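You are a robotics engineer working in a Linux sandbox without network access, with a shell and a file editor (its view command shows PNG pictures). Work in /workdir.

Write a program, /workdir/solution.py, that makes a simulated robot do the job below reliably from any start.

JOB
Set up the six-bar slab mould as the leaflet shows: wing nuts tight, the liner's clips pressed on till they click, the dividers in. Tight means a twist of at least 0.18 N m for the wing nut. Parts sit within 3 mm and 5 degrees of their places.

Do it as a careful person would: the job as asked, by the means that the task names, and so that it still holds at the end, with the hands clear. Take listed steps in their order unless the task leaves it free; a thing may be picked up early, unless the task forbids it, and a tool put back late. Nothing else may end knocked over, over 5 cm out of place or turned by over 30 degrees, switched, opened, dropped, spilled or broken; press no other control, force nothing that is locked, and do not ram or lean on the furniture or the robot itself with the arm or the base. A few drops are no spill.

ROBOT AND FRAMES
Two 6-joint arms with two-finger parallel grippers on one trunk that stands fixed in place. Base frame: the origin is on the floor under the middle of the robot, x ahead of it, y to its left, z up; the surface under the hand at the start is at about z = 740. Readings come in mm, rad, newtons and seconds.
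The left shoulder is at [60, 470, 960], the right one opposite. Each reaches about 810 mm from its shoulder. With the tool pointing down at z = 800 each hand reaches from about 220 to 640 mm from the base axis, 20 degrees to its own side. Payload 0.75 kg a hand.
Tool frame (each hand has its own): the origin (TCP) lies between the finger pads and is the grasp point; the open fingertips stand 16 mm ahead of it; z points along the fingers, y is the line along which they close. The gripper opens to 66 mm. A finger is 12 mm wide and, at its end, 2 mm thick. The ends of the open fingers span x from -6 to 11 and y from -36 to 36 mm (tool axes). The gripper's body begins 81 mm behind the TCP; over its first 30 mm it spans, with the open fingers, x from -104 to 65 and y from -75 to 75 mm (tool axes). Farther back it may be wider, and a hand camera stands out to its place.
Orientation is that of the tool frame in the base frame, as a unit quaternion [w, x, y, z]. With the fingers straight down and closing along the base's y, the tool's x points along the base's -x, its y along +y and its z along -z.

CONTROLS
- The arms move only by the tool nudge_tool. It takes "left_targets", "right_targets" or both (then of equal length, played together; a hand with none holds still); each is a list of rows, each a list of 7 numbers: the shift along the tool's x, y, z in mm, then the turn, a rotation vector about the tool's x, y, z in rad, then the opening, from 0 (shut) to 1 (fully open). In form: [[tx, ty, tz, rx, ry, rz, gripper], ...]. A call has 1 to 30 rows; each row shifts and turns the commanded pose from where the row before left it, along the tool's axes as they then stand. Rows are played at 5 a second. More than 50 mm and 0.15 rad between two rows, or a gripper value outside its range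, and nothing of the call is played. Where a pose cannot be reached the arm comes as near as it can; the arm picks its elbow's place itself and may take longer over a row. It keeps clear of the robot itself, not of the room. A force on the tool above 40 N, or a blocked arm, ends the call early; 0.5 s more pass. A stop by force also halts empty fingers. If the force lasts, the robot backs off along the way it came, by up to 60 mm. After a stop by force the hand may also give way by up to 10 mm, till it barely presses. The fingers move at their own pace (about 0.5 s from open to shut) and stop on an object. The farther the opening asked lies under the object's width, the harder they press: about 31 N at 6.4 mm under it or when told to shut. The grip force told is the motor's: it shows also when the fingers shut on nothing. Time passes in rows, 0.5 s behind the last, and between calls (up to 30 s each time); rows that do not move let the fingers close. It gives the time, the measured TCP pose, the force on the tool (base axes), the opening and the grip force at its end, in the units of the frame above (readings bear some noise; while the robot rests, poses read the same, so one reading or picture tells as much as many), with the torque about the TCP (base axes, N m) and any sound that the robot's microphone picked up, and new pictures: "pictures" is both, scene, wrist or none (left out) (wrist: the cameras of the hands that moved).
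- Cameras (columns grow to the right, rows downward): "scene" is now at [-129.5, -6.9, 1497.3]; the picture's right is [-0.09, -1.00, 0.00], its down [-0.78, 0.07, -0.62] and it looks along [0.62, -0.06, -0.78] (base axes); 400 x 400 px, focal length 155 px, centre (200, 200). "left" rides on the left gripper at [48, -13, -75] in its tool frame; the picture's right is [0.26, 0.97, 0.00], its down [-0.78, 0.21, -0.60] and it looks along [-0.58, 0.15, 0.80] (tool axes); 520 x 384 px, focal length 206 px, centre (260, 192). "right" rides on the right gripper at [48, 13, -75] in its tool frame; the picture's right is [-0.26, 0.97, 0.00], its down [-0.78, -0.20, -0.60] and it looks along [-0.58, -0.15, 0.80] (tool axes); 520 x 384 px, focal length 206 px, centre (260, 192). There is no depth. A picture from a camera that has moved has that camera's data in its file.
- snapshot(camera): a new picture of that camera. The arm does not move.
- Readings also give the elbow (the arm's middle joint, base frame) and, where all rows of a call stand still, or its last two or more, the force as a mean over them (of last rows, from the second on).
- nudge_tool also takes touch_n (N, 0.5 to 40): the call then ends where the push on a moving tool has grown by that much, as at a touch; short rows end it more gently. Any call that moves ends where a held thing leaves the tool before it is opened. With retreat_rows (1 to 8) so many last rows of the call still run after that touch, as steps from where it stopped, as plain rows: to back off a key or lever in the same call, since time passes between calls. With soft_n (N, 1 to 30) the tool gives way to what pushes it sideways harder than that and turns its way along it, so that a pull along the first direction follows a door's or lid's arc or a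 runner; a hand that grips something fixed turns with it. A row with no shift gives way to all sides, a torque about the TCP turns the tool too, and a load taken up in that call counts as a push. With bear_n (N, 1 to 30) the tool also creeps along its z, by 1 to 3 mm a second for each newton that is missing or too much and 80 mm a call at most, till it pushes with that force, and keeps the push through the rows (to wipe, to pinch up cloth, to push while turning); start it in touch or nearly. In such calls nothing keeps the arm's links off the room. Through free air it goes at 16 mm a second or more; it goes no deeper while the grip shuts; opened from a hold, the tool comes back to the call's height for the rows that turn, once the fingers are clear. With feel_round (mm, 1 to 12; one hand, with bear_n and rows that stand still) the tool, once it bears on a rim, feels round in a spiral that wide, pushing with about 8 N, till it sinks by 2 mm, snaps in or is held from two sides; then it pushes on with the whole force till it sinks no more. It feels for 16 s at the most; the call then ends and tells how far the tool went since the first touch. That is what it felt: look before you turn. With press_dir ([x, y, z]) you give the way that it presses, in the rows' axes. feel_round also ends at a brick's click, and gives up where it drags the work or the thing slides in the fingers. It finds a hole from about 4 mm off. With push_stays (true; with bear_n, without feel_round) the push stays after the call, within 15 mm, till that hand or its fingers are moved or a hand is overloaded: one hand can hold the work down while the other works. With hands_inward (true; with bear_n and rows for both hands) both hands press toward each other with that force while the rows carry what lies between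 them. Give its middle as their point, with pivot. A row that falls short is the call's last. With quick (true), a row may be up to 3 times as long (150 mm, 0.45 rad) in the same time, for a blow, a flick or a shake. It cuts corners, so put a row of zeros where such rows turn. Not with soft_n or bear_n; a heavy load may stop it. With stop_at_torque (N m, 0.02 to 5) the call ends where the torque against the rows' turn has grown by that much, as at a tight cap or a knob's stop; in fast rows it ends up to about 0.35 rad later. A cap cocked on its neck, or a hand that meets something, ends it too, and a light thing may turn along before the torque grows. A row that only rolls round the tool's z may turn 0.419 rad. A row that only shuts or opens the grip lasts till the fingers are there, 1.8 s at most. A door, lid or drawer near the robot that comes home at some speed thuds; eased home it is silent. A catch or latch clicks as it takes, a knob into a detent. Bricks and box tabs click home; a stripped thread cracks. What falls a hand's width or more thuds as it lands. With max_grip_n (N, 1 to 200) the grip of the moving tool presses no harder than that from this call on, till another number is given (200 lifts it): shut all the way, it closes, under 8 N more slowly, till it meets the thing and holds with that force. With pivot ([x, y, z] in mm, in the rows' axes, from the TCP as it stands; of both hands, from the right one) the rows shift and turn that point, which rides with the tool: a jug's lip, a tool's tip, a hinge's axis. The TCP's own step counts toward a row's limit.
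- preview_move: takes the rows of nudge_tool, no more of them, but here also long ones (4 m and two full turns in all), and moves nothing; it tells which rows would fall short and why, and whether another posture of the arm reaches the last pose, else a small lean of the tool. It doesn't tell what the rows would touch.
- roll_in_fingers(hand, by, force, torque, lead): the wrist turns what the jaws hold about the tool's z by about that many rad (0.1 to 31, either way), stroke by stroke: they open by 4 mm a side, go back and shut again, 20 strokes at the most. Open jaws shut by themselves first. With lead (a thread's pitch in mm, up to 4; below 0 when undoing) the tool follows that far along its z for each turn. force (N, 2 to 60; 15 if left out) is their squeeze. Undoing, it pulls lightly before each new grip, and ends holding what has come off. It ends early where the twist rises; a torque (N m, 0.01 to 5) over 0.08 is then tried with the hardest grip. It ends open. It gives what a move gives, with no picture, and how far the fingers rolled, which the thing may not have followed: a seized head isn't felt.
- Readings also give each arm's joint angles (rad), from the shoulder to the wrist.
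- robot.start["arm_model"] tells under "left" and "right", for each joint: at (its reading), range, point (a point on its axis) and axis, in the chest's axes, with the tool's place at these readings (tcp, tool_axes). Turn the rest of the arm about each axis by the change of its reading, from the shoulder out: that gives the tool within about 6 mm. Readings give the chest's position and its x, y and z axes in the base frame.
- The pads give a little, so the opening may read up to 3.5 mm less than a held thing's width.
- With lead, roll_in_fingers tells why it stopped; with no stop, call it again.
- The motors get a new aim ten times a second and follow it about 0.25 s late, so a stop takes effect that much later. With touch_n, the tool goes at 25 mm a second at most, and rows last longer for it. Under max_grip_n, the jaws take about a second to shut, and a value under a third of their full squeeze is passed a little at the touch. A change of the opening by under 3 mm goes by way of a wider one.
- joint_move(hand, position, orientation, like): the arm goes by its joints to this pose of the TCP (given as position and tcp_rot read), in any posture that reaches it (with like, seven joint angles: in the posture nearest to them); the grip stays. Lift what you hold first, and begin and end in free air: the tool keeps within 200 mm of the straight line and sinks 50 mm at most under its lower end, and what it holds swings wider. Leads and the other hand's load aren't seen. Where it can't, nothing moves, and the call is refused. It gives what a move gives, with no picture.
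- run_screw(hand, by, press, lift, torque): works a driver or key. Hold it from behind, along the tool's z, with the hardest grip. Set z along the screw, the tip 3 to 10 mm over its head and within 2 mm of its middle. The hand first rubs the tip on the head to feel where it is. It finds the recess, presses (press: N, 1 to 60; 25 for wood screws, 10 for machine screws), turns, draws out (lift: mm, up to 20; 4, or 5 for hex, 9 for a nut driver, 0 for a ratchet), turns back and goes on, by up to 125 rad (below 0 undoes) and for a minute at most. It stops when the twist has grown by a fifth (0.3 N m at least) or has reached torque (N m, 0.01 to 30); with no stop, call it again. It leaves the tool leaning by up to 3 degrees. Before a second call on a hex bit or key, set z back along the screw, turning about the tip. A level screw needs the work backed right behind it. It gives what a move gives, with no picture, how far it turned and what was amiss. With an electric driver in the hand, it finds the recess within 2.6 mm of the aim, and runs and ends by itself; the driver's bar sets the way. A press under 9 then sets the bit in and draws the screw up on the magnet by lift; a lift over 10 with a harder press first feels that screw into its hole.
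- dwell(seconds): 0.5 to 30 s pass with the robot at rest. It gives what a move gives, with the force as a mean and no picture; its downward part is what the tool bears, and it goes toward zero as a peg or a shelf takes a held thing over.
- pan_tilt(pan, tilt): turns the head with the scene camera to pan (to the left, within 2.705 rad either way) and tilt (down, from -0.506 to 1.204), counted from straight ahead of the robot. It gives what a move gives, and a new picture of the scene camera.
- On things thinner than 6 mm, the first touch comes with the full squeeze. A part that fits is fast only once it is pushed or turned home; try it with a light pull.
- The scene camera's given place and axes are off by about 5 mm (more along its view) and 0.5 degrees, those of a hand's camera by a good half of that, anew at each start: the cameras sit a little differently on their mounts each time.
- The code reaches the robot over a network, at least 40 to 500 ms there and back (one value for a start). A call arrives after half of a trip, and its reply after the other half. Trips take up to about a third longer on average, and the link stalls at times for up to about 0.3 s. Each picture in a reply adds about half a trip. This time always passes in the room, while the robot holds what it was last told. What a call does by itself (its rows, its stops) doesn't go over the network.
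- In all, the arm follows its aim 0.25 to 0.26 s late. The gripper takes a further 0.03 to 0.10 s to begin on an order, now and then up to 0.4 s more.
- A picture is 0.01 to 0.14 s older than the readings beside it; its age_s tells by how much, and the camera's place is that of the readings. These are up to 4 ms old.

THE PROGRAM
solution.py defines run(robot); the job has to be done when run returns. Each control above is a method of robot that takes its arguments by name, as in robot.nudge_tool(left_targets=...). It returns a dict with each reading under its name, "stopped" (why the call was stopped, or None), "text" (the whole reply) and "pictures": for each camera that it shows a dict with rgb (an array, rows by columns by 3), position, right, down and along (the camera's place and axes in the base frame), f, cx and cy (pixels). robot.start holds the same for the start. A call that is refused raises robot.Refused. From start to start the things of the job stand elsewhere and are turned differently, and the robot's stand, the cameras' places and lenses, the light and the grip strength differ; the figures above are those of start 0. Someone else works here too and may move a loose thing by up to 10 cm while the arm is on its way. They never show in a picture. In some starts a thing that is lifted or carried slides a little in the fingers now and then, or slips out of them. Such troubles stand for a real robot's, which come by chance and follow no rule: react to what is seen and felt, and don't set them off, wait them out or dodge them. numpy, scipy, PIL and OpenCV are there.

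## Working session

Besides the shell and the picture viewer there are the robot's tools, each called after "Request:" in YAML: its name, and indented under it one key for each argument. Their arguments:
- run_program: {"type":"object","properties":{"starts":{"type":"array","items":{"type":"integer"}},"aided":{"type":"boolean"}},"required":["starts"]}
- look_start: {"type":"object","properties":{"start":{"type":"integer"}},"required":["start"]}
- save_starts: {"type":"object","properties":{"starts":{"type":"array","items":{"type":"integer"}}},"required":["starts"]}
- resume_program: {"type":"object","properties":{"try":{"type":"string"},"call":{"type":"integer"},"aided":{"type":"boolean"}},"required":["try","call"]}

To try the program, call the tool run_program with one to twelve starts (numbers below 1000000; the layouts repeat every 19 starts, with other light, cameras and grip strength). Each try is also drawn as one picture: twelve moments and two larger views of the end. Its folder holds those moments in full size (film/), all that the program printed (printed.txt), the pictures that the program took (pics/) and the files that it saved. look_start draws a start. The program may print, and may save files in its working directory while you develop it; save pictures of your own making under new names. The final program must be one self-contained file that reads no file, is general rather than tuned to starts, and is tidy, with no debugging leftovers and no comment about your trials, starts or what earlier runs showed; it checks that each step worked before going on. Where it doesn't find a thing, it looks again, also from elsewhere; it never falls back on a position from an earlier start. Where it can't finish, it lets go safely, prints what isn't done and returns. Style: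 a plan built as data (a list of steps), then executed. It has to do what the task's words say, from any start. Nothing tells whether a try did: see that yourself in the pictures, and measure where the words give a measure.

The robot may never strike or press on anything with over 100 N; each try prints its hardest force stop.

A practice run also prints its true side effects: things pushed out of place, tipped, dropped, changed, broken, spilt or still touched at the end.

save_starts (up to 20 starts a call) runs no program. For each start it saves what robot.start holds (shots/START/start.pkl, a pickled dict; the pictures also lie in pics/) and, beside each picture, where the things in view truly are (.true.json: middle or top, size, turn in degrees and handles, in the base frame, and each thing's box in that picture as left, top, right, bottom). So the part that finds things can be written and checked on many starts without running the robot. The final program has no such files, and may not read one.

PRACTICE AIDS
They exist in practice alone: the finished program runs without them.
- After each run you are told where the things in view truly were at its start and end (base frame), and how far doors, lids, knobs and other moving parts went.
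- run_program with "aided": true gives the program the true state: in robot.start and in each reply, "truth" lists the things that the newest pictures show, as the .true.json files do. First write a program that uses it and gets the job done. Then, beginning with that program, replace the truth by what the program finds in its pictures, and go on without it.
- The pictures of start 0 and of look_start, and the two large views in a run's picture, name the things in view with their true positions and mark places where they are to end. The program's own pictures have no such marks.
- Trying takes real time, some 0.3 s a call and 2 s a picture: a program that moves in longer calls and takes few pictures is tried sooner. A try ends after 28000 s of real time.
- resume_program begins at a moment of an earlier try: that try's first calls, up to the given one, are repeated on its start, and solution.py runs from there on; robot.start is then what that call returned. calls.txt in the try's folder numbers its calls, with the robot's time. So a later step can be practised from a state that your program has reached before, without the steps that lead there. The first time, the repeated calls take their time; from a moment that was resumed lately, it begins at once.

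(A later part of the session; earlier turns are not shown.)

```bash
cd /workdir; cat src/i_*.py
```

```text
# ---------------------------------------------------------------- handling parts

IN_FINGERS = spread((1.5, 0.3, 1.5), (1.0, 1.5, 0.7))  # of a part just grasped, in the tool's axes
SLIPPED = spread((3.0, 0.1, 3.0), (0.3, 4.0, 0.3))
NUDGED = spread((5, 5, 1), (2, 2, 6))
SETTLING, JAMMED, SLID = spread((1, 1, 1.5), 0.7), spread((0.5, 0.5, 6), (2, 2, 0.5)), spread((0.5, 4, 3), 2)
SWUNG = spread((1, 1, 2), (1.5, 1, 2.5))
SEATED, ON_STUD = spread((0.8, 0.8, 0.1), (0.1, 0.1, 0.4)), spread((0.5, 0.5, 0.3), (0.5, 0.5, 10))
FREE_RUNNING, TIGHT = 0.2, 0.5  # twists in N m as they read, with up to 0.2 of the joints' friction
START_TWIST = 20 * DEGREE
CLIP_SKEWS = [shift(z=17) @ turn(2, yaw * DEGREE) @ turn(0, tilt * DEGREE) @ shift(z=-17)  # they lengthen the arm's reach
              for yaw, tilt in ((0, 0), (3, 3), (-3, -3), (4.5, 6), (-4.5, -6), (5.5, 10), (-5.5, -10))]
PITCH, MAX_STROKES = 1.0, 60
TWIST_OPENING, TWIST_STANDOFF = 50.0, shift(z=-30)


def foot_points(kind, pose):
    """The corners of the face of a part's box that is lowest in this pose, in the part's axes."""
    corners = np.array(list(product(*zip(kind.shape.low, kind.shape.high))))
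    return corners[np.argsort(apply(pose, corners)[:, 2])[:4]]


class Handler(Finder):
    """Takes parts, carries them and lets them go."""

    def __init__(self, robot):
        super().__init__(robot)
        self.shunned = []  # grasps that have failed

    def glide(self, arm, tools, step=20.0, **options):
        return self.play(arm, self.straight(arm, tools, step), **options)

    def go_near(self, arm, tool, standoff, grip=None, look=False):
        """Travels to a standoff from which the hand can go straight to a tool pose; an idle hand near that makes way."""
        joints, other = arm.solve(tool)[0], self.world.other(arm)
        if not other.held and not self.apart(arm.cloud(joints), cKDTree(other.cloud(other.joints)), 50):
            self.park(other)
        return self.travel(arm, arm.solve(standoff, joints)[0], grip=grip, look=look)

    def standoff(self, arm, tool, opening):
        """A free pose behind a tool pose, and the widest opening that has room there: it gives the camera the best view."""
        terrain, poses = Terrain(self.world), [tool @ BACK_OFF @ shift(z=-more) for more in (0, 20, 45)]
        pose = next((pose for pose in poses if terrain.clearance(apply(pose, arm.shape(opening).skin(5)), 1) > 0), poses[0])
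        return pose, FULL_OPENING if terrain.clearance(apply(pose, arm.shape(FULL_OPENING).skin(5)), 2) > 0 else opening

    def line_up(self, part, move):
        """Brings the open fingers before a part, and makes sure by sight that it is there."""
        arm, grasp, sightings = move.arm, move.grasp, part.sightings
        before = shift(z=-4 - min(part.kind.shape.radius, 24))
        if not part.holder:
            part.slack = about_middle(part.kind, part.pose, NUDGED)
        for _ in range(2):
            tool = part.pose @ grasp.pose
            self.go_near(arm, tool, *self.standoff(arm, tool, grasp.opening), look=True)
            if part.sightings > sightings or part.holder:
                break
            self.circle(part.middle, (150, 200) if part.kind.small else (220, 280), 35, 2)
            note('second look', part.kind.name, part.sightings - sightings)
            if part.sightings == sightings:
                self.world.lose(part)
                raise Trouble('the %s is not where it was' % part.kind.name)
        for _ in range(4):
            self.glide(arm, [part.pose @ grasp.pose @ before], grip=grasp.opening, look=True)
            miss = to_vector(inverse(part.pose @ grasp.pose) @ arm.tool())
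            if abs(miss[1]) + 8 * norm(miss[3:]) < (grasp.opening - grasp.width) / 2 - 0.8 and abs(miss[0]) < 3:
                break

    def close_on(self, part, move):
        """Shuts the fingers on a part that stands somewhere or is held by the other hand."""
        arm, grasp = move.arm, move.grasp
        self.line_up(part, move)
        part.inspected = bool(part.holder)
        self.glide(arm, [part.pose @ grasp.pose], step=8, push=grasp.push, rest=1)
        miss = to_vector(inverse(arm.tool()) @ part.pose @ grasp.pose)
        if abs(miss[2]) > 6:
            raise Trouble('the fingers do not get round the %s' % part.kind.name)
        self.play(arm, [None], grip=0, rest=2)
        note('took', part.kind.name, np.degrees([np.arccos(part.pose[2, 2]), np.arcsin(part.pose[2, 0])]).round(), arm.name, 'w', grasp.width, arm.opening, grasp.firm, 'lean', np.degrees(np.arccos(-arm.tool()[2, 2])), miss[:3])
        grasp = min(filter(None, (grasp, grasp.other)), key=lambda grasp: abs(grasp.width - 0.9 - arm.opening))
        if not grasp.holds(arm.opening):
            self.let_go(arm, move.grasp.opening)
            raise Trouble('the fingers missed the %s' % part.kind.name)
        place = from_vector(miss * (1, 0, 1, 0, 1, 0)) @ inverse(grasp.pose)
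        self.world.put(part, arm.tool() @ place, in_part_axes(IN_FINGERS, place), arm)
        arm.grasp, part.inspected, part.slack = grasp, True, in_part_axes(2 * SLIPPED, place)

    def take(self, part, move):
        """Grasps a part and lifts it, or has the other hand let it go."""
        arm, giver = move.arm, part.holder
        self.shunned.append(move.grasp)
        self.close_on(part, move)
        part.refusals = 0
        if giver:
            self.let_go(giver, min(giver.opening + 20, FULL_OPENING))
            self.look(arm)
        else:
            self.glide(arm, [shift(z=rise) @ arm.tool() for rise in (6, 40)], look=True)
        self.shunned.pop()
        note('held misses', part.misses)

    def snatch(self, part):
        """Lifts a small part out of a tight spot and lays it where there is more room; tells whether it could."""
        moves = Planner(self.world, part).picks(snatches(part)) if part.kind.small else []
        if moves:
            move = min(moves, key=lambda move: move.cost + RANDOM.uniform(0, 2))
            note('snatch', part.kind.name, part.middle, move.grasp.width, move.tool[:3, 2])
            self.take(part, move)
            self.put_away(move.arm)
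        return bool(moves)

    def shove(self, part):
        """Pushes a part that cannot be grasped to where there is more room; tells whether it could."""
        stroke = Planner(self.world, part).shove()
        if stroke:
            arm, tools, push = stroke
            note('shove', part.kind.name, part.middle, push)
            self.go_near(arm, tools[0], shift(z=30) @ tools[0], grip=0, look=True)
            self.glide(arm, tools + [frame(None, 35 * Z - 0.2 * push) @ tools[-1]], step=6)
            self.world.put(part, frame(None, push) @ part.pose, about_middle(part.kind, part.pose, NUDGED))
            self.world.jolt()
            part.inspected = False
        return bool(stroke)

    def withdraw(self, arm):
        """Gets a hand, with what it holds, out from among things."""
        if not arm.held and Terrain(self.world).clearance(arm.cloud(arm.joints, 8), 2) < 10:
            self.let_go(arm, min(max(arm.opening, arm.grip) + 6, FULL_OPENING))
        self.rise(arm)

    def put_away(self, arm):
        """Sets the held part down on a free spot, to be looked for and grasped anew."""
        part = arm.held
        move = Planner(self.world, part).parking()
        if move:
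            self.set_down(move)
            self.world.lose(part)

    def stand_back(self):
        for arm in self.world.arms:
            with suppress(Trouble, self.robot.Refused):
                if arm.held:
                    self.put_away(arm)
                self.park(arm)

    def let_go(self, arm, opening):
        """Opens the fingers and backs away, rising as it does so if something stands behind the hand."""
        self.play(arm, [None], grip=opening, rest=1)
        tool, terrain = arm.tool(), Terrain(self.world)
        ends = [shift(z=rise) @ tool @ shift(z=-back) for back, rise in ((45, 0), (35, 12), (28, 25))]
        end = max(ends, key=lambda end: min(terrain.hand_clearance(arm, end, opening, 2), 5))
        self.glide(arm, [tool @ shift(z=-8), end])

    def release(self, arm, covariance):
        """Takes the strain off the held part, opens the fingers and backs away."""
        part = arm.held
        self.play(arm, [arm.joints], push=6 * (part.kind is CLIP and self.clicked), rest=1)
        self.world.put(part, part.pose, covariance)
        self.let_go(arm, min(arm.opening + 10, FULL_OPENING))

    def set_down(self, move):
        arm, part = move.arm, move.arm.held
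        tool = move.pose @ inverse(part.place)
        self.go_near(arm, tool, shift(z=35) @ tool, look=True)
        tool = move.pose @ inverse(part.place)
        self.glide(arm, [shift(z=8) @ tool, shift(z=-1.5) @ tool], step=8, rest=1)
        self.release(arm, spread((1.5, 1.5, 0.3), (0.5, 0.5, 3)))
        part.place, part.inspected = come_to_rest(part.pose), False

    def hand_over(self, part, move):
        giver = part.holder
        tool = move.pose @ inverse(part.place)
        self.go_near(giver, tool, tool, look=True)
        self.take(part, move)

    def watch(self, arm, target, later):
        """Brings the other hand's camera to see a point from the side, clear of this arm's `later` tool poses."""
        other, terrain = self.world.other(arm), Terrain(self.world)
        joints, cost, directions = self.viewpoints(other, target, (170, 220, 270, 320))
        distances = norm(other.tool(joints)[:, :3, 3] - target)
        cost += 4 * np.abs(directions @ unit(arm.camera()[:3, 3] - target)) + 3 * directions[:, 2] + distances / 40
        body = cKDTree(arm.cloud(np.array([arm.joints] + self.straight(arm, later, 30))).reshape(-1, 3))
        hand = cKDTree(apply(arm.tool(), arm.shape().skin(12)))
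        for index in np.argsort(cost)[:1200]:
            sight = target + np.outer(np.arange(30, 160, 10), directions[index])
            if terrain.clearance(sight, 0) > 0 and self.apart(sight, hand, 18):
                cloud = other.cloud(joints[index], 12, FULL_OPENING)
                if terrain.clearance(cloud, 2) > 12 and self.apart(cloud, body, 45):
                    stops = self.route(other, joints[index])
                    if stops:
                        with suppress(Trouble, self.robot.Refused):
                            self.follow(other, stops, grip=FULL_OPENING, look=True)
                            return other
        return None


class Fitter(Handler):
    """Fits parts into the mould. The methods that carry out a step return its part."""

    def __init__(self, robot):
        super().__init__(robot)
        self.eyes = []  # the hands whose cameras are on the work, its holder first
        self.peak_twist = 0.0  # on the present nut
        self.begin()

    def begin(self):
        """Starts afresh from where the pictures so far put the board."""
        self.world = World(self.robot.start, find_board(self.pictures))
        self.world.read(self.reply)
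        self.base = self.guide = self.world.add(BASE, shift(BASE_X), spread((0.7, 0.7, 0.05), (0.02, 0.02, 0.3)))
        self.base.goal, self.base.seated = np.eye(4), True

    def mould(self):
        """The pose of the base, as the part has it that guides the present one."""
        return settled(self.guide.pose @ inverse(self.guide.goal), 0.0)

    def recover(self, anew):
        """After a trouble: frees the hands, puts away what they hold if so told, and looks for what is missing."""
        self.world.jolt()
        self.eyes = []
        for arm in 2 * self.world.arms:
            with suppress(Trouble, self.robot.Refused):
                self.withdraw(arm)
        with suppress(Trouble, self.robot.Refused):
            for arm in self.world.arms:
                if arm.held and (not arm.grasp or anew and arm.held.kind not in (LONG_DIVIDER, SHORT_DIVIDER)):
                    self.shunned.append(arm.grasp)
                    self.put_away(arm)
            self.seek_missing()

    def seek_missing(self):
        while self.world.missing:
            part = self.world.missing[-1]
            in_seat = [] if part.goal is None else [shift(z=height) @ self.mould() @ part.goal for height in (0, 7)]
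            self.seek(part, in_seat + [part.pose])
            self.world.missing.pop()

    def find_parts(self, _):
        for arm in self.world.arms:
            self.park(arm)
        self.pictures.append(self.robot.snapshot(camera='scene')['pictures']['scene'])
        self.begin()
        note('board', inverse(self.world.arms[0].base @ inverse(self.world.arms[0].shoulder))[:2, 3] - BOARDS[layout()])
        self.explore()

    def seat_of(self, step):
        *origin, yaw = step.place
        place = self.mould() @ shift(*origin)
        if yaw is None:
            return Seat([place @ turn(2, angle * DEGREE) for angle in range(0, 360, 15)], step.entry, step.early, START_TWIST)
        skews = CLIP_SKEWS if step.kind is CLIP else [np.eye(4)]
        return Seat([place @ skew @ turn(2, yaw * DEGREE) @ twin for skew in skews for twin in step.kind.twins], step.entry, step.early)

    def loose(self, step):
        return [part for part in self.world.parts if part.kind is step.kind and not part.seated]

    def bring(self, step):
        """Gets a part for a step into a hand that can seat it; returns that hand's move."""
        for _ in range(15):
            held = [arm.held for arm in self.world.arms if arm.held]
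            seat = apply(self.seat_of(step).goals[0], step.kind.shape.centre)
            stuck = [part for part in self.loose(step) if norm(part.middle - seat) < 40]
            parts = held or stuck or self.loose(step)
            ways = [(Planner(self.world, part, self.shunned).way(self.seat_of(step)), part) for part in parts]
            way, part = min(ways, key=lambda way: way[0][0] if way[0] else 1e3 + way[1].inspected, default=(None, None))
            if part and part.kind.small and not part.inspected:
                self.inspect(part)
            elif not way:
                if part and not held and (self.snatch(part) or self.shove(part)):
                    self.seek_missing()
                    continue
                if not part:
                    self.explore()
                elif not held:
                    self.world.lose(part)
                raise Trouble('no %s can be brought to its place' % step.kind.name)
            else:
                _, take, stop, placing = way
                if not part.holder:
                    self.take(part, take)
                    if stuck:
                        self.withdraw(take.arm)
                elif not stop:
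                    return placing
                elif stop.arm is part.holder:
                    self.set_down(stop)
                else:
                    self.hand_over(part, stop)
        raise Trouble('the %s does not get into the right hand' % step.kind.name)

    def misfit(self, part):
        """How far each corner of a part's foot is from its place."""
< truncated lines 294-422 >
...n it till it is all the way down and, if it is a clip, has clicked."""
        if part.holder:
            self.release(part.holder, SETTLING)
        for force in (12, 22, 32, None):
            proud = self.height_of(part)
            if part.kind is SHORT_DIVIDER and self.straighten(part, self.circle(part.middle, (170, 220), 20, 2)):
                continue
            if np.isinf(proud):
                self.world.lose(part)
                raise Trouble('the %s is not in its place' % part.kind.name)
            if self.clicked if part.kind is CLIP else proud < 2.2:
                self.world.put(part, self.mould() @ part.goal, about_middle(part.kind, part.pose, SEATED))
                part.seated, self.clicked = True, False
                self.world.jolt()
                return part
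            if force:
                self.press_down(part, force)
        part.refusals += 1
        raise Trouble('the %s does not go all the way down' % part.kind.name)

    def in_seat(self, step):
        """The part that is in the seat of this step without being home, if there is one and pressing may yet help."""
        leeway, patience = (5, 25) if step.kind in (CLIP, SHORT_DIVIDER) else 5, 2 if step.kind is CLIP else 1
        for part, goal in product(self.loose(step), self.seat_of(step).goals[:len(step.kind.twins)]):
            misfit = apply(part.pose, part.kind.shape.points) - apply(goal, part.kind.shape.points)
            if not part.holder and part.refusals < patience and (np.abs(misfit[:, :2]) < leeway).all() and (
                    misfit[:, 2].min() < step.entry - 6):
                part.goal = inverse(self.mould()) @ goal
                return part
        return None

    def insert(self, step):
        self.guide = next((part for part in self.world.parts if part.seated and part.kind is step.guide), self.base)
        part = self.in_seat(step)
        if not part:
            move = self.bring(step)
            arm, part, caught = move.arm, move.arm.held, max(step.entry - 22, move.early)
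            self.enter(step, move)
            self.glide(arm, [self.over_goal(arm, caught)], step=5, rest=1)
            if self.depth(part) > (caught + step.entry) / 2:
                raise Trouble('the %s sticks in the mouth of its seat' % part.kind.name)
            self.glide(arm, [self.over_goal(arm, move.early - 1)], step=8, rest=1)
            note('down', self.misfit(part)[[0, 3]])
        return self.leave(part)

    def clip_on(self, step):
        self.guide, seat = self.base, self.seat_of(step)
        clip = self.in_seat(step)
        if clip and self.clicked:
            return self.leave(clip)
        if clip:
            self.take_hold(clip, seat)
        else:
            move = self.bring(step)
            clip = move.arm.held
            self.enter(step, move)
        self.snap_on(clip.holder)
        clip.goal = min((inverse(self.mould()) @ goal for goal in seat.goals[:2]), key=lambda goal: np.abs(goal - clip.goal).sum())
        return self.leave(clip)

    def take_hold(self, clip, seat):
        """Grasps a clip that is on the wall already."""
        moves = Planner(self.world, clip, self.shunned).placings(seat, self.world.arms, grasps_of(CLIP))
        moves = cheapest([move for move in moves if move.pose[1, 0] * clip.pose[1, 0] > 0])
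        if not moves:
            clip.refusals += 1
            raise Trouble('no hand can take hold of the clip')
        grasp = Grasp(inverse(self.mould() @ clip.goal) @ moves[0].tool, moves[0].grasp.width, 0)
        self.close_on(clip, Move(moves[0].arm, grasp, clip.pose, 0))
        self.eyes = [clip.holder]

    def snap_on(self, arm):
        """Presses the held clip down; till it clicks it is slid to and fro along the wall, and pressed again."""
        def offset():
            return (arm.held.middle - apply(self.mould() @ arm.held.goal, CLIP.shape.centre))[1]
        for force in (9, 16):
            if not self.clicked:
                self.glide(arm, [self.over_goal(arm, 0)], step=4, push=force, rest=2)
                note('press', force, offset(), self.misfit(arm.held)[[0, 3]], self.clicked, truth_of(ROBOT, CLIP, arm.held.middle))
        askew = arm.held.goal[2, 2] < 0.998  # so it cannot click before it is let go
        for target in [(0, 1.5, -1.5)[arm.held.refusals % 3]] if askew else -np.sign(offset()) * np.array([3, -3, 5.5, -5.5, 0]):
            side, lead = np.sign(target - offset()), 2.5
            while not self.clicked and side * (target - offset()) > 0.7 and lead < 14:
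                before = offset()
                self.glide(arm, [shift(y=before + side * lead) @ self.over_goal(arm, 0)], rest=1)
                self.play(arm, [arm.joints], push=14, rest=2)
                lead += 2 * (side * (offset() - before) < 1)
                note('slide', float(target), lead, offset(), self.clicked, truth_of(ROBOT, CLIP, arm.held.middle))

    def on_stud(self, step):
        """The nut that sits on the stud of this step already, if one does."""
        for nut in self.loose(step):
            x, y, height = apply(inverse(self.mould()), nut.pose[:3, 3]) - step.place[:3]
            if not nut.holder and np.hypot(x, y) < 2.5 and height < step.entry + 1 and nut.pose[2, 2] > 0.98:
                nut.goal, nut.seated = shift(*step.place[:3]), True
                return nut
        return None

    def start_nut(self, step):
        """Turns a nut on the tip of its stud, till a light pull shows that the thread has caught."""
        self.guide = self.base
        nut = self.on_stud(step)
        if nut:
            return nut
        move = self.bring(step)
        arm, nut = move.arm, move.arm.held
        self.approach(step, move)
        first, last = (nut.goal @ turn(2, s * START_TWIST) for s in BOTH)
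        for attempt in range(5):
            if attempt == 1:
                self.second_eye(step, move)
            nut.goal = first
            self.align(step.entry + 3, 0.9)
            self.glide(arm, [self.over_goal(arm, step.entry - 1)], step=2, rest=1)
            note('set', self.misfit(nut).mean(0))
            if self.misfit(nut)[:, 2].mean() > step.entry + 1.5:
                self.stir(arm, step.entry - 1, 2.0)
            nut.goal = last
            self.glide(arm, [self.over_goal(arm, step.entry - 1)], push=6, rest=1)
            pressed = self.misfit(nut).mean(0)
            self.glide(arm, [self.over_goal(arm, max(pressed[2], step.entry - 1.5) + 6.5)], step=2, push=-2.5, rest=1)
            pulled = self.misfit(nut).mean(0)
            note('pull', pressed, pulled)
            if pulled[2] - pressed[2] < 4 and norm(pulled[:2]) < 3:
                self.glide(arm, [self.over_goal(arm, step.entry - 1)], step=4)
                self.release(arm, ON_STUD)
                nut.place, nut.seated = shift(z=step.entry - 2) @ self.mould() @ nut.goal, True
                return nut
            self.world.loosen(nut, in_part_axes(SLIPPED, nut.place))
        raise Trouble('the thread of the wing nut does not catch')

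    def fit_nut(self, nut, views):
        """The best fit of a nut on its stud."""
        seat, others = self.mould() @ nut.goal, self.world.things([nut])
        fits = [fit_shape(views, NUT.shape, shift(z=height) @ seat @ turn(2, yaw * DEGREE), spread((1, 1, 2), (1, 1, 12)), others)
                for yaw in range(0, 180, 30) for height in (1, 5)]
        note('nut', [(fit.share * 100, fit.count, fit.pose[:3, 3] - seat[:3, 3], heading(fit.pose) / DEGREE) for fit in sorted(filter(None, fits), key=lambda fit: -fit.share)[:1]], truth_of(ROBOT, NUT, nut.middle))
        return max(filter(None, fits), key=lambda fit: fit.share, default=None)

    def see_nut(self, nut):
        """Finds from several sides how a nut sits on its stud; returns its pose."""
        views = []
        for slant in (55, 30):
            views += self.circle(nut.middle, (130, 170), slant, 2)
            fit = self.fit_nut(nut, views)
            if fit and fit.share > 0.58:
                return fit.pose
        self.world.lose(nut)
        raise Trouble('the wing nut does not show on its stud')

    def face_nut(self, nut, height, gently, whim):
        """Brings open fingers before a nut on its stud, and sees how far it lags behind where it was left.
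        Returns the move, the postures that do it up from there and the lag."""
        lag = 0.0
        for seen in (False, True):
            move, count = Planner(self.world, nut).twist(gently, whim)
            if move is None:
                raise Trouble('no hand can turn the wing nut')
            self.park(self.world.other(move.arm))
            view = self.go_near(move.arm, move.tool, move.tool @ TWIST_STANDOFF, grip=FULL_OPENING, look=True)
            fit, expected = None if seen else self.fit_nut(nut, [view]), heading(move.pose)
            agrees = seen or fit and fit.share > 0.5 and abs(within_half_turn(heading(fit.pose) - expected)) < 8 * DEGREE
            if not agrees:
                lag = within_half_turn(heading(fit.pose if fit and fit.share > 0.6 else self.see_nut(nut)) - expected)
                note('lag', lag / DEGREE)
            place = shift(*apply(self.mould(), nut.goal[:3, 3]) + max(height, 0) * Z)
            self.world.put(nut, place @ turn(2, expected if agrees else expected + lag), ON_STUD)
            if agrees:
                tools = nut.pose @ turn(2, -TWIST_STEP * np.arange(count)) @ move.grasp.pose
                return move, np.array(self.straight(move.arm, tools)[-count:]), lag

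    def turn_nut(self, arm, path, **options):
        """Runs through postures with the fingers shut on a nut; tells whether nothing has stopped the hand."""
        try:
            self.play(arm, path, **options)
        except Trouble as trouble:
            if not re.search('torque grew|left the tool', str(trouble)):
                raise
        note('turn', len(path), self.reply[arm.name + '_ft_torque'], self.reply[arm.name + '_force'], arm.opening, (arm.tool() - arm.tool(path[-1]))[:3, 3])
        return not self.reply['stopped']

    def wring(self, arm, path):
        """Turns on in small steps while the nut resists; tells whether the twist has become that of a tight nut."""
        for count, joints in enumerate(path[min(effort(path - arm.joints).argmin() + 1, len(path) - 1):][:12]):
            self.turn_nut(arm, [joints], rest=2)
            self.peak_twist = max(self.peak_twist, arm.twist)
            if arm.twist > TIGHT or count > 2 and arm.twist < FREE_RUNNING:
                break
        return arm.twist > TIGHT

    def stroke(self, nut, move, path, height):
        """Pinches a nut on its stud, does it up along a path and lets go; returns the angle and whether it felt tight."""
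        arm, grasp, angle, strained = move.arm, move.grasp, 0.0, False
        way_in = self.straight(arm, [nut.pose @ grasp.pose], 10)
        self.play(arm, way_in + [None] * 3, grip=[TWIST_OPENING] * (len(way_in) + 1) + [0, 0])
        note('stroke', arm.name, float(height), grasp.width, grasp.firm, arm.opening, 'lean', np.degrees(np.arccos(-arm.tool()[2, 2])), len(path) * 5 - 5, to_vector(inverse(arm.tool()) @ nut.pose @ grasp.pose)[:3], truth_of(ROBOT, NUT, nut.middle))
        if -5 < arm.opening - grasp.width < (4 if grasp.firm else 0):
            fast = int(np.clip((height - 0.5) / PITCH * 2 * np.pi / TWIST_STEP, 0, len(path) - 1))
            rows = np.r_[np.arange(fast, 0, -3)[::-1], np.arange(fast + 1, len(path))].astype(int)
            if not self.turn_nut(arm, path[rows], stop_at_torque=0.25) or arm.twist > FREE_RUNNING:
                strained = self.wring(arm, path)
            angle = TWIST_STEP * effort(path - arm.joints).argmin()
            nut.place = nut.place @ turn(2, -angle)
        self.turn_nut(arm, [arm.joints, None], grip=[0, TWIST_OPENING])
        self.glide(arm, [arm.tool() @ TWIST_STANDOFF], grip=TWIST_OPENING)
        self.world.jolt()
        return angle, strained

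    def tighten(self, step):
        """Does a nut up stroke by stroke till it is down and tight. A hand that stands upright feels that in the twist.
        One that leans far out needs more signs: a high twist, or the nut staying behind while the hardest pinch
        slips round it. It takes four such signs, or two and a further twentieth of a turn."""
        self.guide, seat = self.base, apply(self.base.pose, step.place[:3])
        nut = min((part for part in self.world.parts if part.kind is NUT and part.seated), key=lambda part: norm(part.middle - seat))
        height, angle, strained, misses, signs = nut.pose[2, 3] - seat[2], 0.0, False, 0, []
        self.peak_twist = 0.0
        for _ in range(MAX_STROKES):
            move, path, lag = self.face_nut(nut, height, height < 0.7 * PITCH or bool(signs), min(misses, 3))
            height += PITCH * lag / (2 * np.pi)
            signs = [then for then in signs if abs(then - height) < PITCH / 5]
            if strained or 0 < 0.7 * angle < lag < angle + 8 * DEGREE:
                signs.append(height)
            note('signs', len(signs))
            if len(signs) > 3 or len(signs) > 1 and signs[0] - height > PITCH / 20:
                break
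            angle, strained = self.stroke(nut, move, path, height)
            height, misses = height - PITCH * angle / (2 * np.pi), 0 if angle else misses + 1
            if strained and move.tool[2, 2] < -0.9:
                break
        else:
            raise Trouble('the wing nut does not get tight')
        pose = self.see_nut(nut)
        self.world.put(nut, settled(pose, np.clip(pose[2, 3], seat[2], seat[2] + 6)), ON_STUD)
        if pose[2, 3] > seat[2] + 3:
            raise Trouble('the wing nut is not down yet')
        print('         it is down, and the twist on it has read %.2f N m' % self.peak_twist)
        return nut

    def review(self, _):
        """Looks at the finished mould: every part has to show in its place."""
        sightings = {part: part.sightings for part in self.world.parts if part.seated}
        views = self.circle(self.base.middle, (230, 280), 25, 3)
        for part, before in sightings.items():
            if part.kind is SHORT_DIVIDER and self.straighten(part, views):
                raise Trouble('a short divider was askew')
            if part.sightings == before:
                self.circle(part.middle, (140, 180), 35, 3)
            note('review', part.kind.name, part.sightings - before, np.abs(self.misfit(part)).max(0), part.misses, truth_of(ROBOT, part.kind, part.middle))
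            if part.sightings == before and part is not self.base:
                self.world.lose(part)
                raise Trouble('the %s does not show in its place' % part.kind.name)
            if part.kind is CLIP and self.clicks < STOCK[CLIP]:
                self.press_down(part, 22)
                self.clicked = False
        if self.clicks < STOCK[CLIP]:
            raise Trouble('a clip has come off')
```

```bash
cd /workdir; sed -n 290,425p src/i_*.py
```

```text
        raise Trouble('the %s does not get into the right hand' % step.kind.name)

    def misfit(self, part):
        """How far each corner of a part's foot is from its place."""
        goal = self.mould() @ part.goal
        points = foot_points(part.kind, goal)
        return apply(part.pose, points) - apply(goal, points)

    def over_goal(self, arm, height):
        """The tool pose that holds the part `height` above its place."""
        return shift(z=height) @ self.mould() @ arm.held.goal @ inverse(arm.held.place)

    def align(self, height, tolerance):
        """Brings the held part to a height over its place, by sight."""
        arm = self.eyes[0]
        for _ in range(3):
            self.glide(arm, [self.over_goal(arm, height)], look=True)
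            for watcher in self.eyes[1:]:
                self.look(watcher)
            misfit = self.misfit(arm.held) - height * Z
            if np.abs(misfit[:, :2]).max() < tolerance:
                break
        note('align', misfit.mean(0), np.abs(misfit).max(0), arm.held.misses)
        if np.abs(misfit).max() > 12:
            self.shunned.append(arm.grasp)
            arm.grasp = None
            raise Trouble('the %s does not hold still in the fingers' % arm.held.kind.name)

    def stir(self, arm, height, radius):
        """Rubs the held part round on what bears it, so that it drops into its seat."""
        part, phases = arm.held, np.arange(1, 23) * 0.85
        swing = np.minimum(radius / part.kind.shape.radius, 2 * DEGREE)
        goal, tools = shift(z=height) @ self.mould() @ part.goal, []
        for size, phase in zip(np.minimum(0.4 + phases / 12, 1), phases):
            tools.append(shift(*size * radius * np.array([np.cos(phase), np.sin(phase)])) @ goal
                         @ turn(2, size * swing * np.sin(0.62 * phase)) @ inverse(part.place))
        self.glide(arm, tools + [self.over_goal(arm, height)], rest=1)

    def depth(self, part):
        """How high the highest corner of the held part's foot is over its place, by sight."""
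        self.world.loosen(part, in_part_axes(SLIPPED / 4, part.place))
        for eye in self.eyes:
            self.look(eye)
        note('depth', self.misfit(part)[[0, 3]], part.misses)
        return self.misfit(part)[:, 2].max()

    def approach(self, step, move):
        """Carries the held part over its place."""
        arm, part = move.arm, move.arm.held
        note('approach', arm.name, 'early', move.early, 'lean', np.degrees(np.arccos(-move.tool[2, 2])), 'cost', move.cost)
        part.goal, self.eyes = inverse(self.mould()) @ move.pose, [arm]
        self.world.loosen(part, in_part_axes(SLIPPED / 4, part.place))
        self.go_near(arm, self.over_goal(arm, move.early), self.over_goal(arm, step.entry + 20), look=True)

    def second_eye(self, step, move):
        """Has the other hand watch the held part go in, if there is room for it."""
        lowest = self.over_goal(move.arm, move.early)
        target = apply(move.pose, foot_points(step.kind, move.pose)).mean(0) + step.entry * Z
        self.eyes[1:] = filter(None, [self.watch(move.arm, target, [lowest, lowest @ BACK_OFF])])
        note('watcher', len(self.eyes))

    def enter(self, step, move):
        """Lowers the held part into the mouth of its seat."""
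        arm, dip = move.arm, 9 if step.kind is CLIP else 7
        self.approach(step, move)
        for attempt in range(5):
            if attempt == (0 if step.kind in PLATES else 1):
                self.second_eye(step, move)
            self.align(step.entry + 4, 1.0 if step.kind is CLIP else 1.2)
            self.glide(arm, [self.over_goal(arm, step.entry - dip)], step=3, rest=1)
            if self.depth(arm.held) < step.entry - dip / 2:
                return
            self.stir(arm, step.entry - dip, 2.0)
            if self.depth(arm.held) < step.entry - dip / 2:
                return
        raise Trouble('the %s does not go in' % step.kind.name)

    def height_of(self, part):
        """How far a part that was left in its seat stands proud of it, by sight; infinite if it is not there."""
        self.world.put(part, self.mould() @ part.goal, about_middle(part.kind, self.mould() @ part.goal, SETTLING))
        part.slack = about_middle(part.kind, part.pose, SLID if part.kind is CLIP else JAMMED)
        sightings = part.sightings
        for eye in self.eyes:
            self.look(eye)
        if part.sightings == sightings:
            self.circle(part.middle, (200, 250), 35, 2)
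        note('left at', self.misfit(part)[[0, 3]], part.misses, truth_of(ROBOT, part.kind, part.middle))
        part.slack = None
        return np.inf if part.sightings == sightings else np.abs(self.misfit(part)[:, 2]).max()

    def press_down(self, part, force):
        """Presses on the higher end of a part with the tips of shut fingers."""
        shape, goal = part.kind.shape, self.mould() @ part.goal
        top = goal[2, 3] + LINER_FLOOR if part.kind is LINER else apply(goal, shape.points)[:, 2].max()
        spot = settled(goal, top) @ shift(np.clip(20 * part.pose[2, 0], -0.5, 0.5) * shape.high[0])
        move = Planner(self.world, part).press(spot)
        if move is None:
            raise Trouble('no hand can press on the %s' % part.kind.name)
        arm, proud = move.arm, max(self.misfit(part)[:, 2].max(), 0)
        self.go_near(arm, move.tool, shift(z=proud + 25 + 55 * (part.kind is LINER)) @ move.tool, grip=0, look=True)
        self.glide(arm, [shift(z=proud + 3) @ move.tool, move.tool], step=5)
        self.play(arm, [arm.solve(move.tool, arm.joints)[0]] * 3, push=np.linspace(0, force, 4)[1:], rest=2)
        self.glide(arm, [shift(z=12) @ move.tool, shift(z=40 + 40 * (part.kind is LINER)) @ move.tool])
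        self.play(arm, [None], grip=FULL_OPENING)
        self.eyes = [arm]

    def straighten(self, part, views):
        """Sweeps a short divider back into line if views from above show it swung in its slot; tells whether they do."""
        goal, others = self.mould() @ part.goal, self.world.things([part])
        fits = [fit_shape(views, part.kind.shape, goal @ turn(2, yaw * DEGREE), about_middle(part.kind, goal, SWUNG), others)
                for yaw in range(-24, 25, 4)]
        fit = max(filter(None, fits), key=lambda fit: fit.share, default=None)
        note('swing', [(fit.share * 100, fit.count, to_vector(inverse(goal) @ fit.pose) * (1, 1, 1, 57, 57, 57)) for fit in [fit] if fit], truth_of(ROBOT, part.kind, part.middle))
        if fit is None or fit.share < 0.5 or abs(within_half_turn(heading(fit.pose) - heading(goal))) < 3 * DEGREE:
            return False
        self.world.put(part, fit.pose, about_middle(part.kind, goal, SETTLING))
        stroke = Planner(self.world, part).sweep(goal)
        if stroke is None:
            part.seated, part.refusals = False, part.refusals + 1
            raise Trouble('the short divider is askew, and no hand can get at it')
        arm, first, last = stroke
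        note('sweep', arm.name, first[:3, 3], last[:3, 3], first[:3, 2])
        self.go_near(arm, first, shift(z=25) @ first, grip=0, look=True)
        self.glide(arm, [shift(z=12) @ first], look=True)
        self.glide(arm, [first, last], step=3, rest=1)
        self.glide(arm, [first, shift(z=35) @ first], step=8)
        self.play(arm, [None], grip=FULL_OPENING)
        self.world.put(part, goal, about_middle(part.kind, goal, SWUNG))
        self.eyes = [arm]
        return True

    def leave(self, part):
        """Lets a part go in its seat, and presses on it till it is all the way down and, if it is a clip, has clicked."""
        if part.holder:
            self.release(part.holder, SETTLING)
        for force in (12, 22, 32, None):
```

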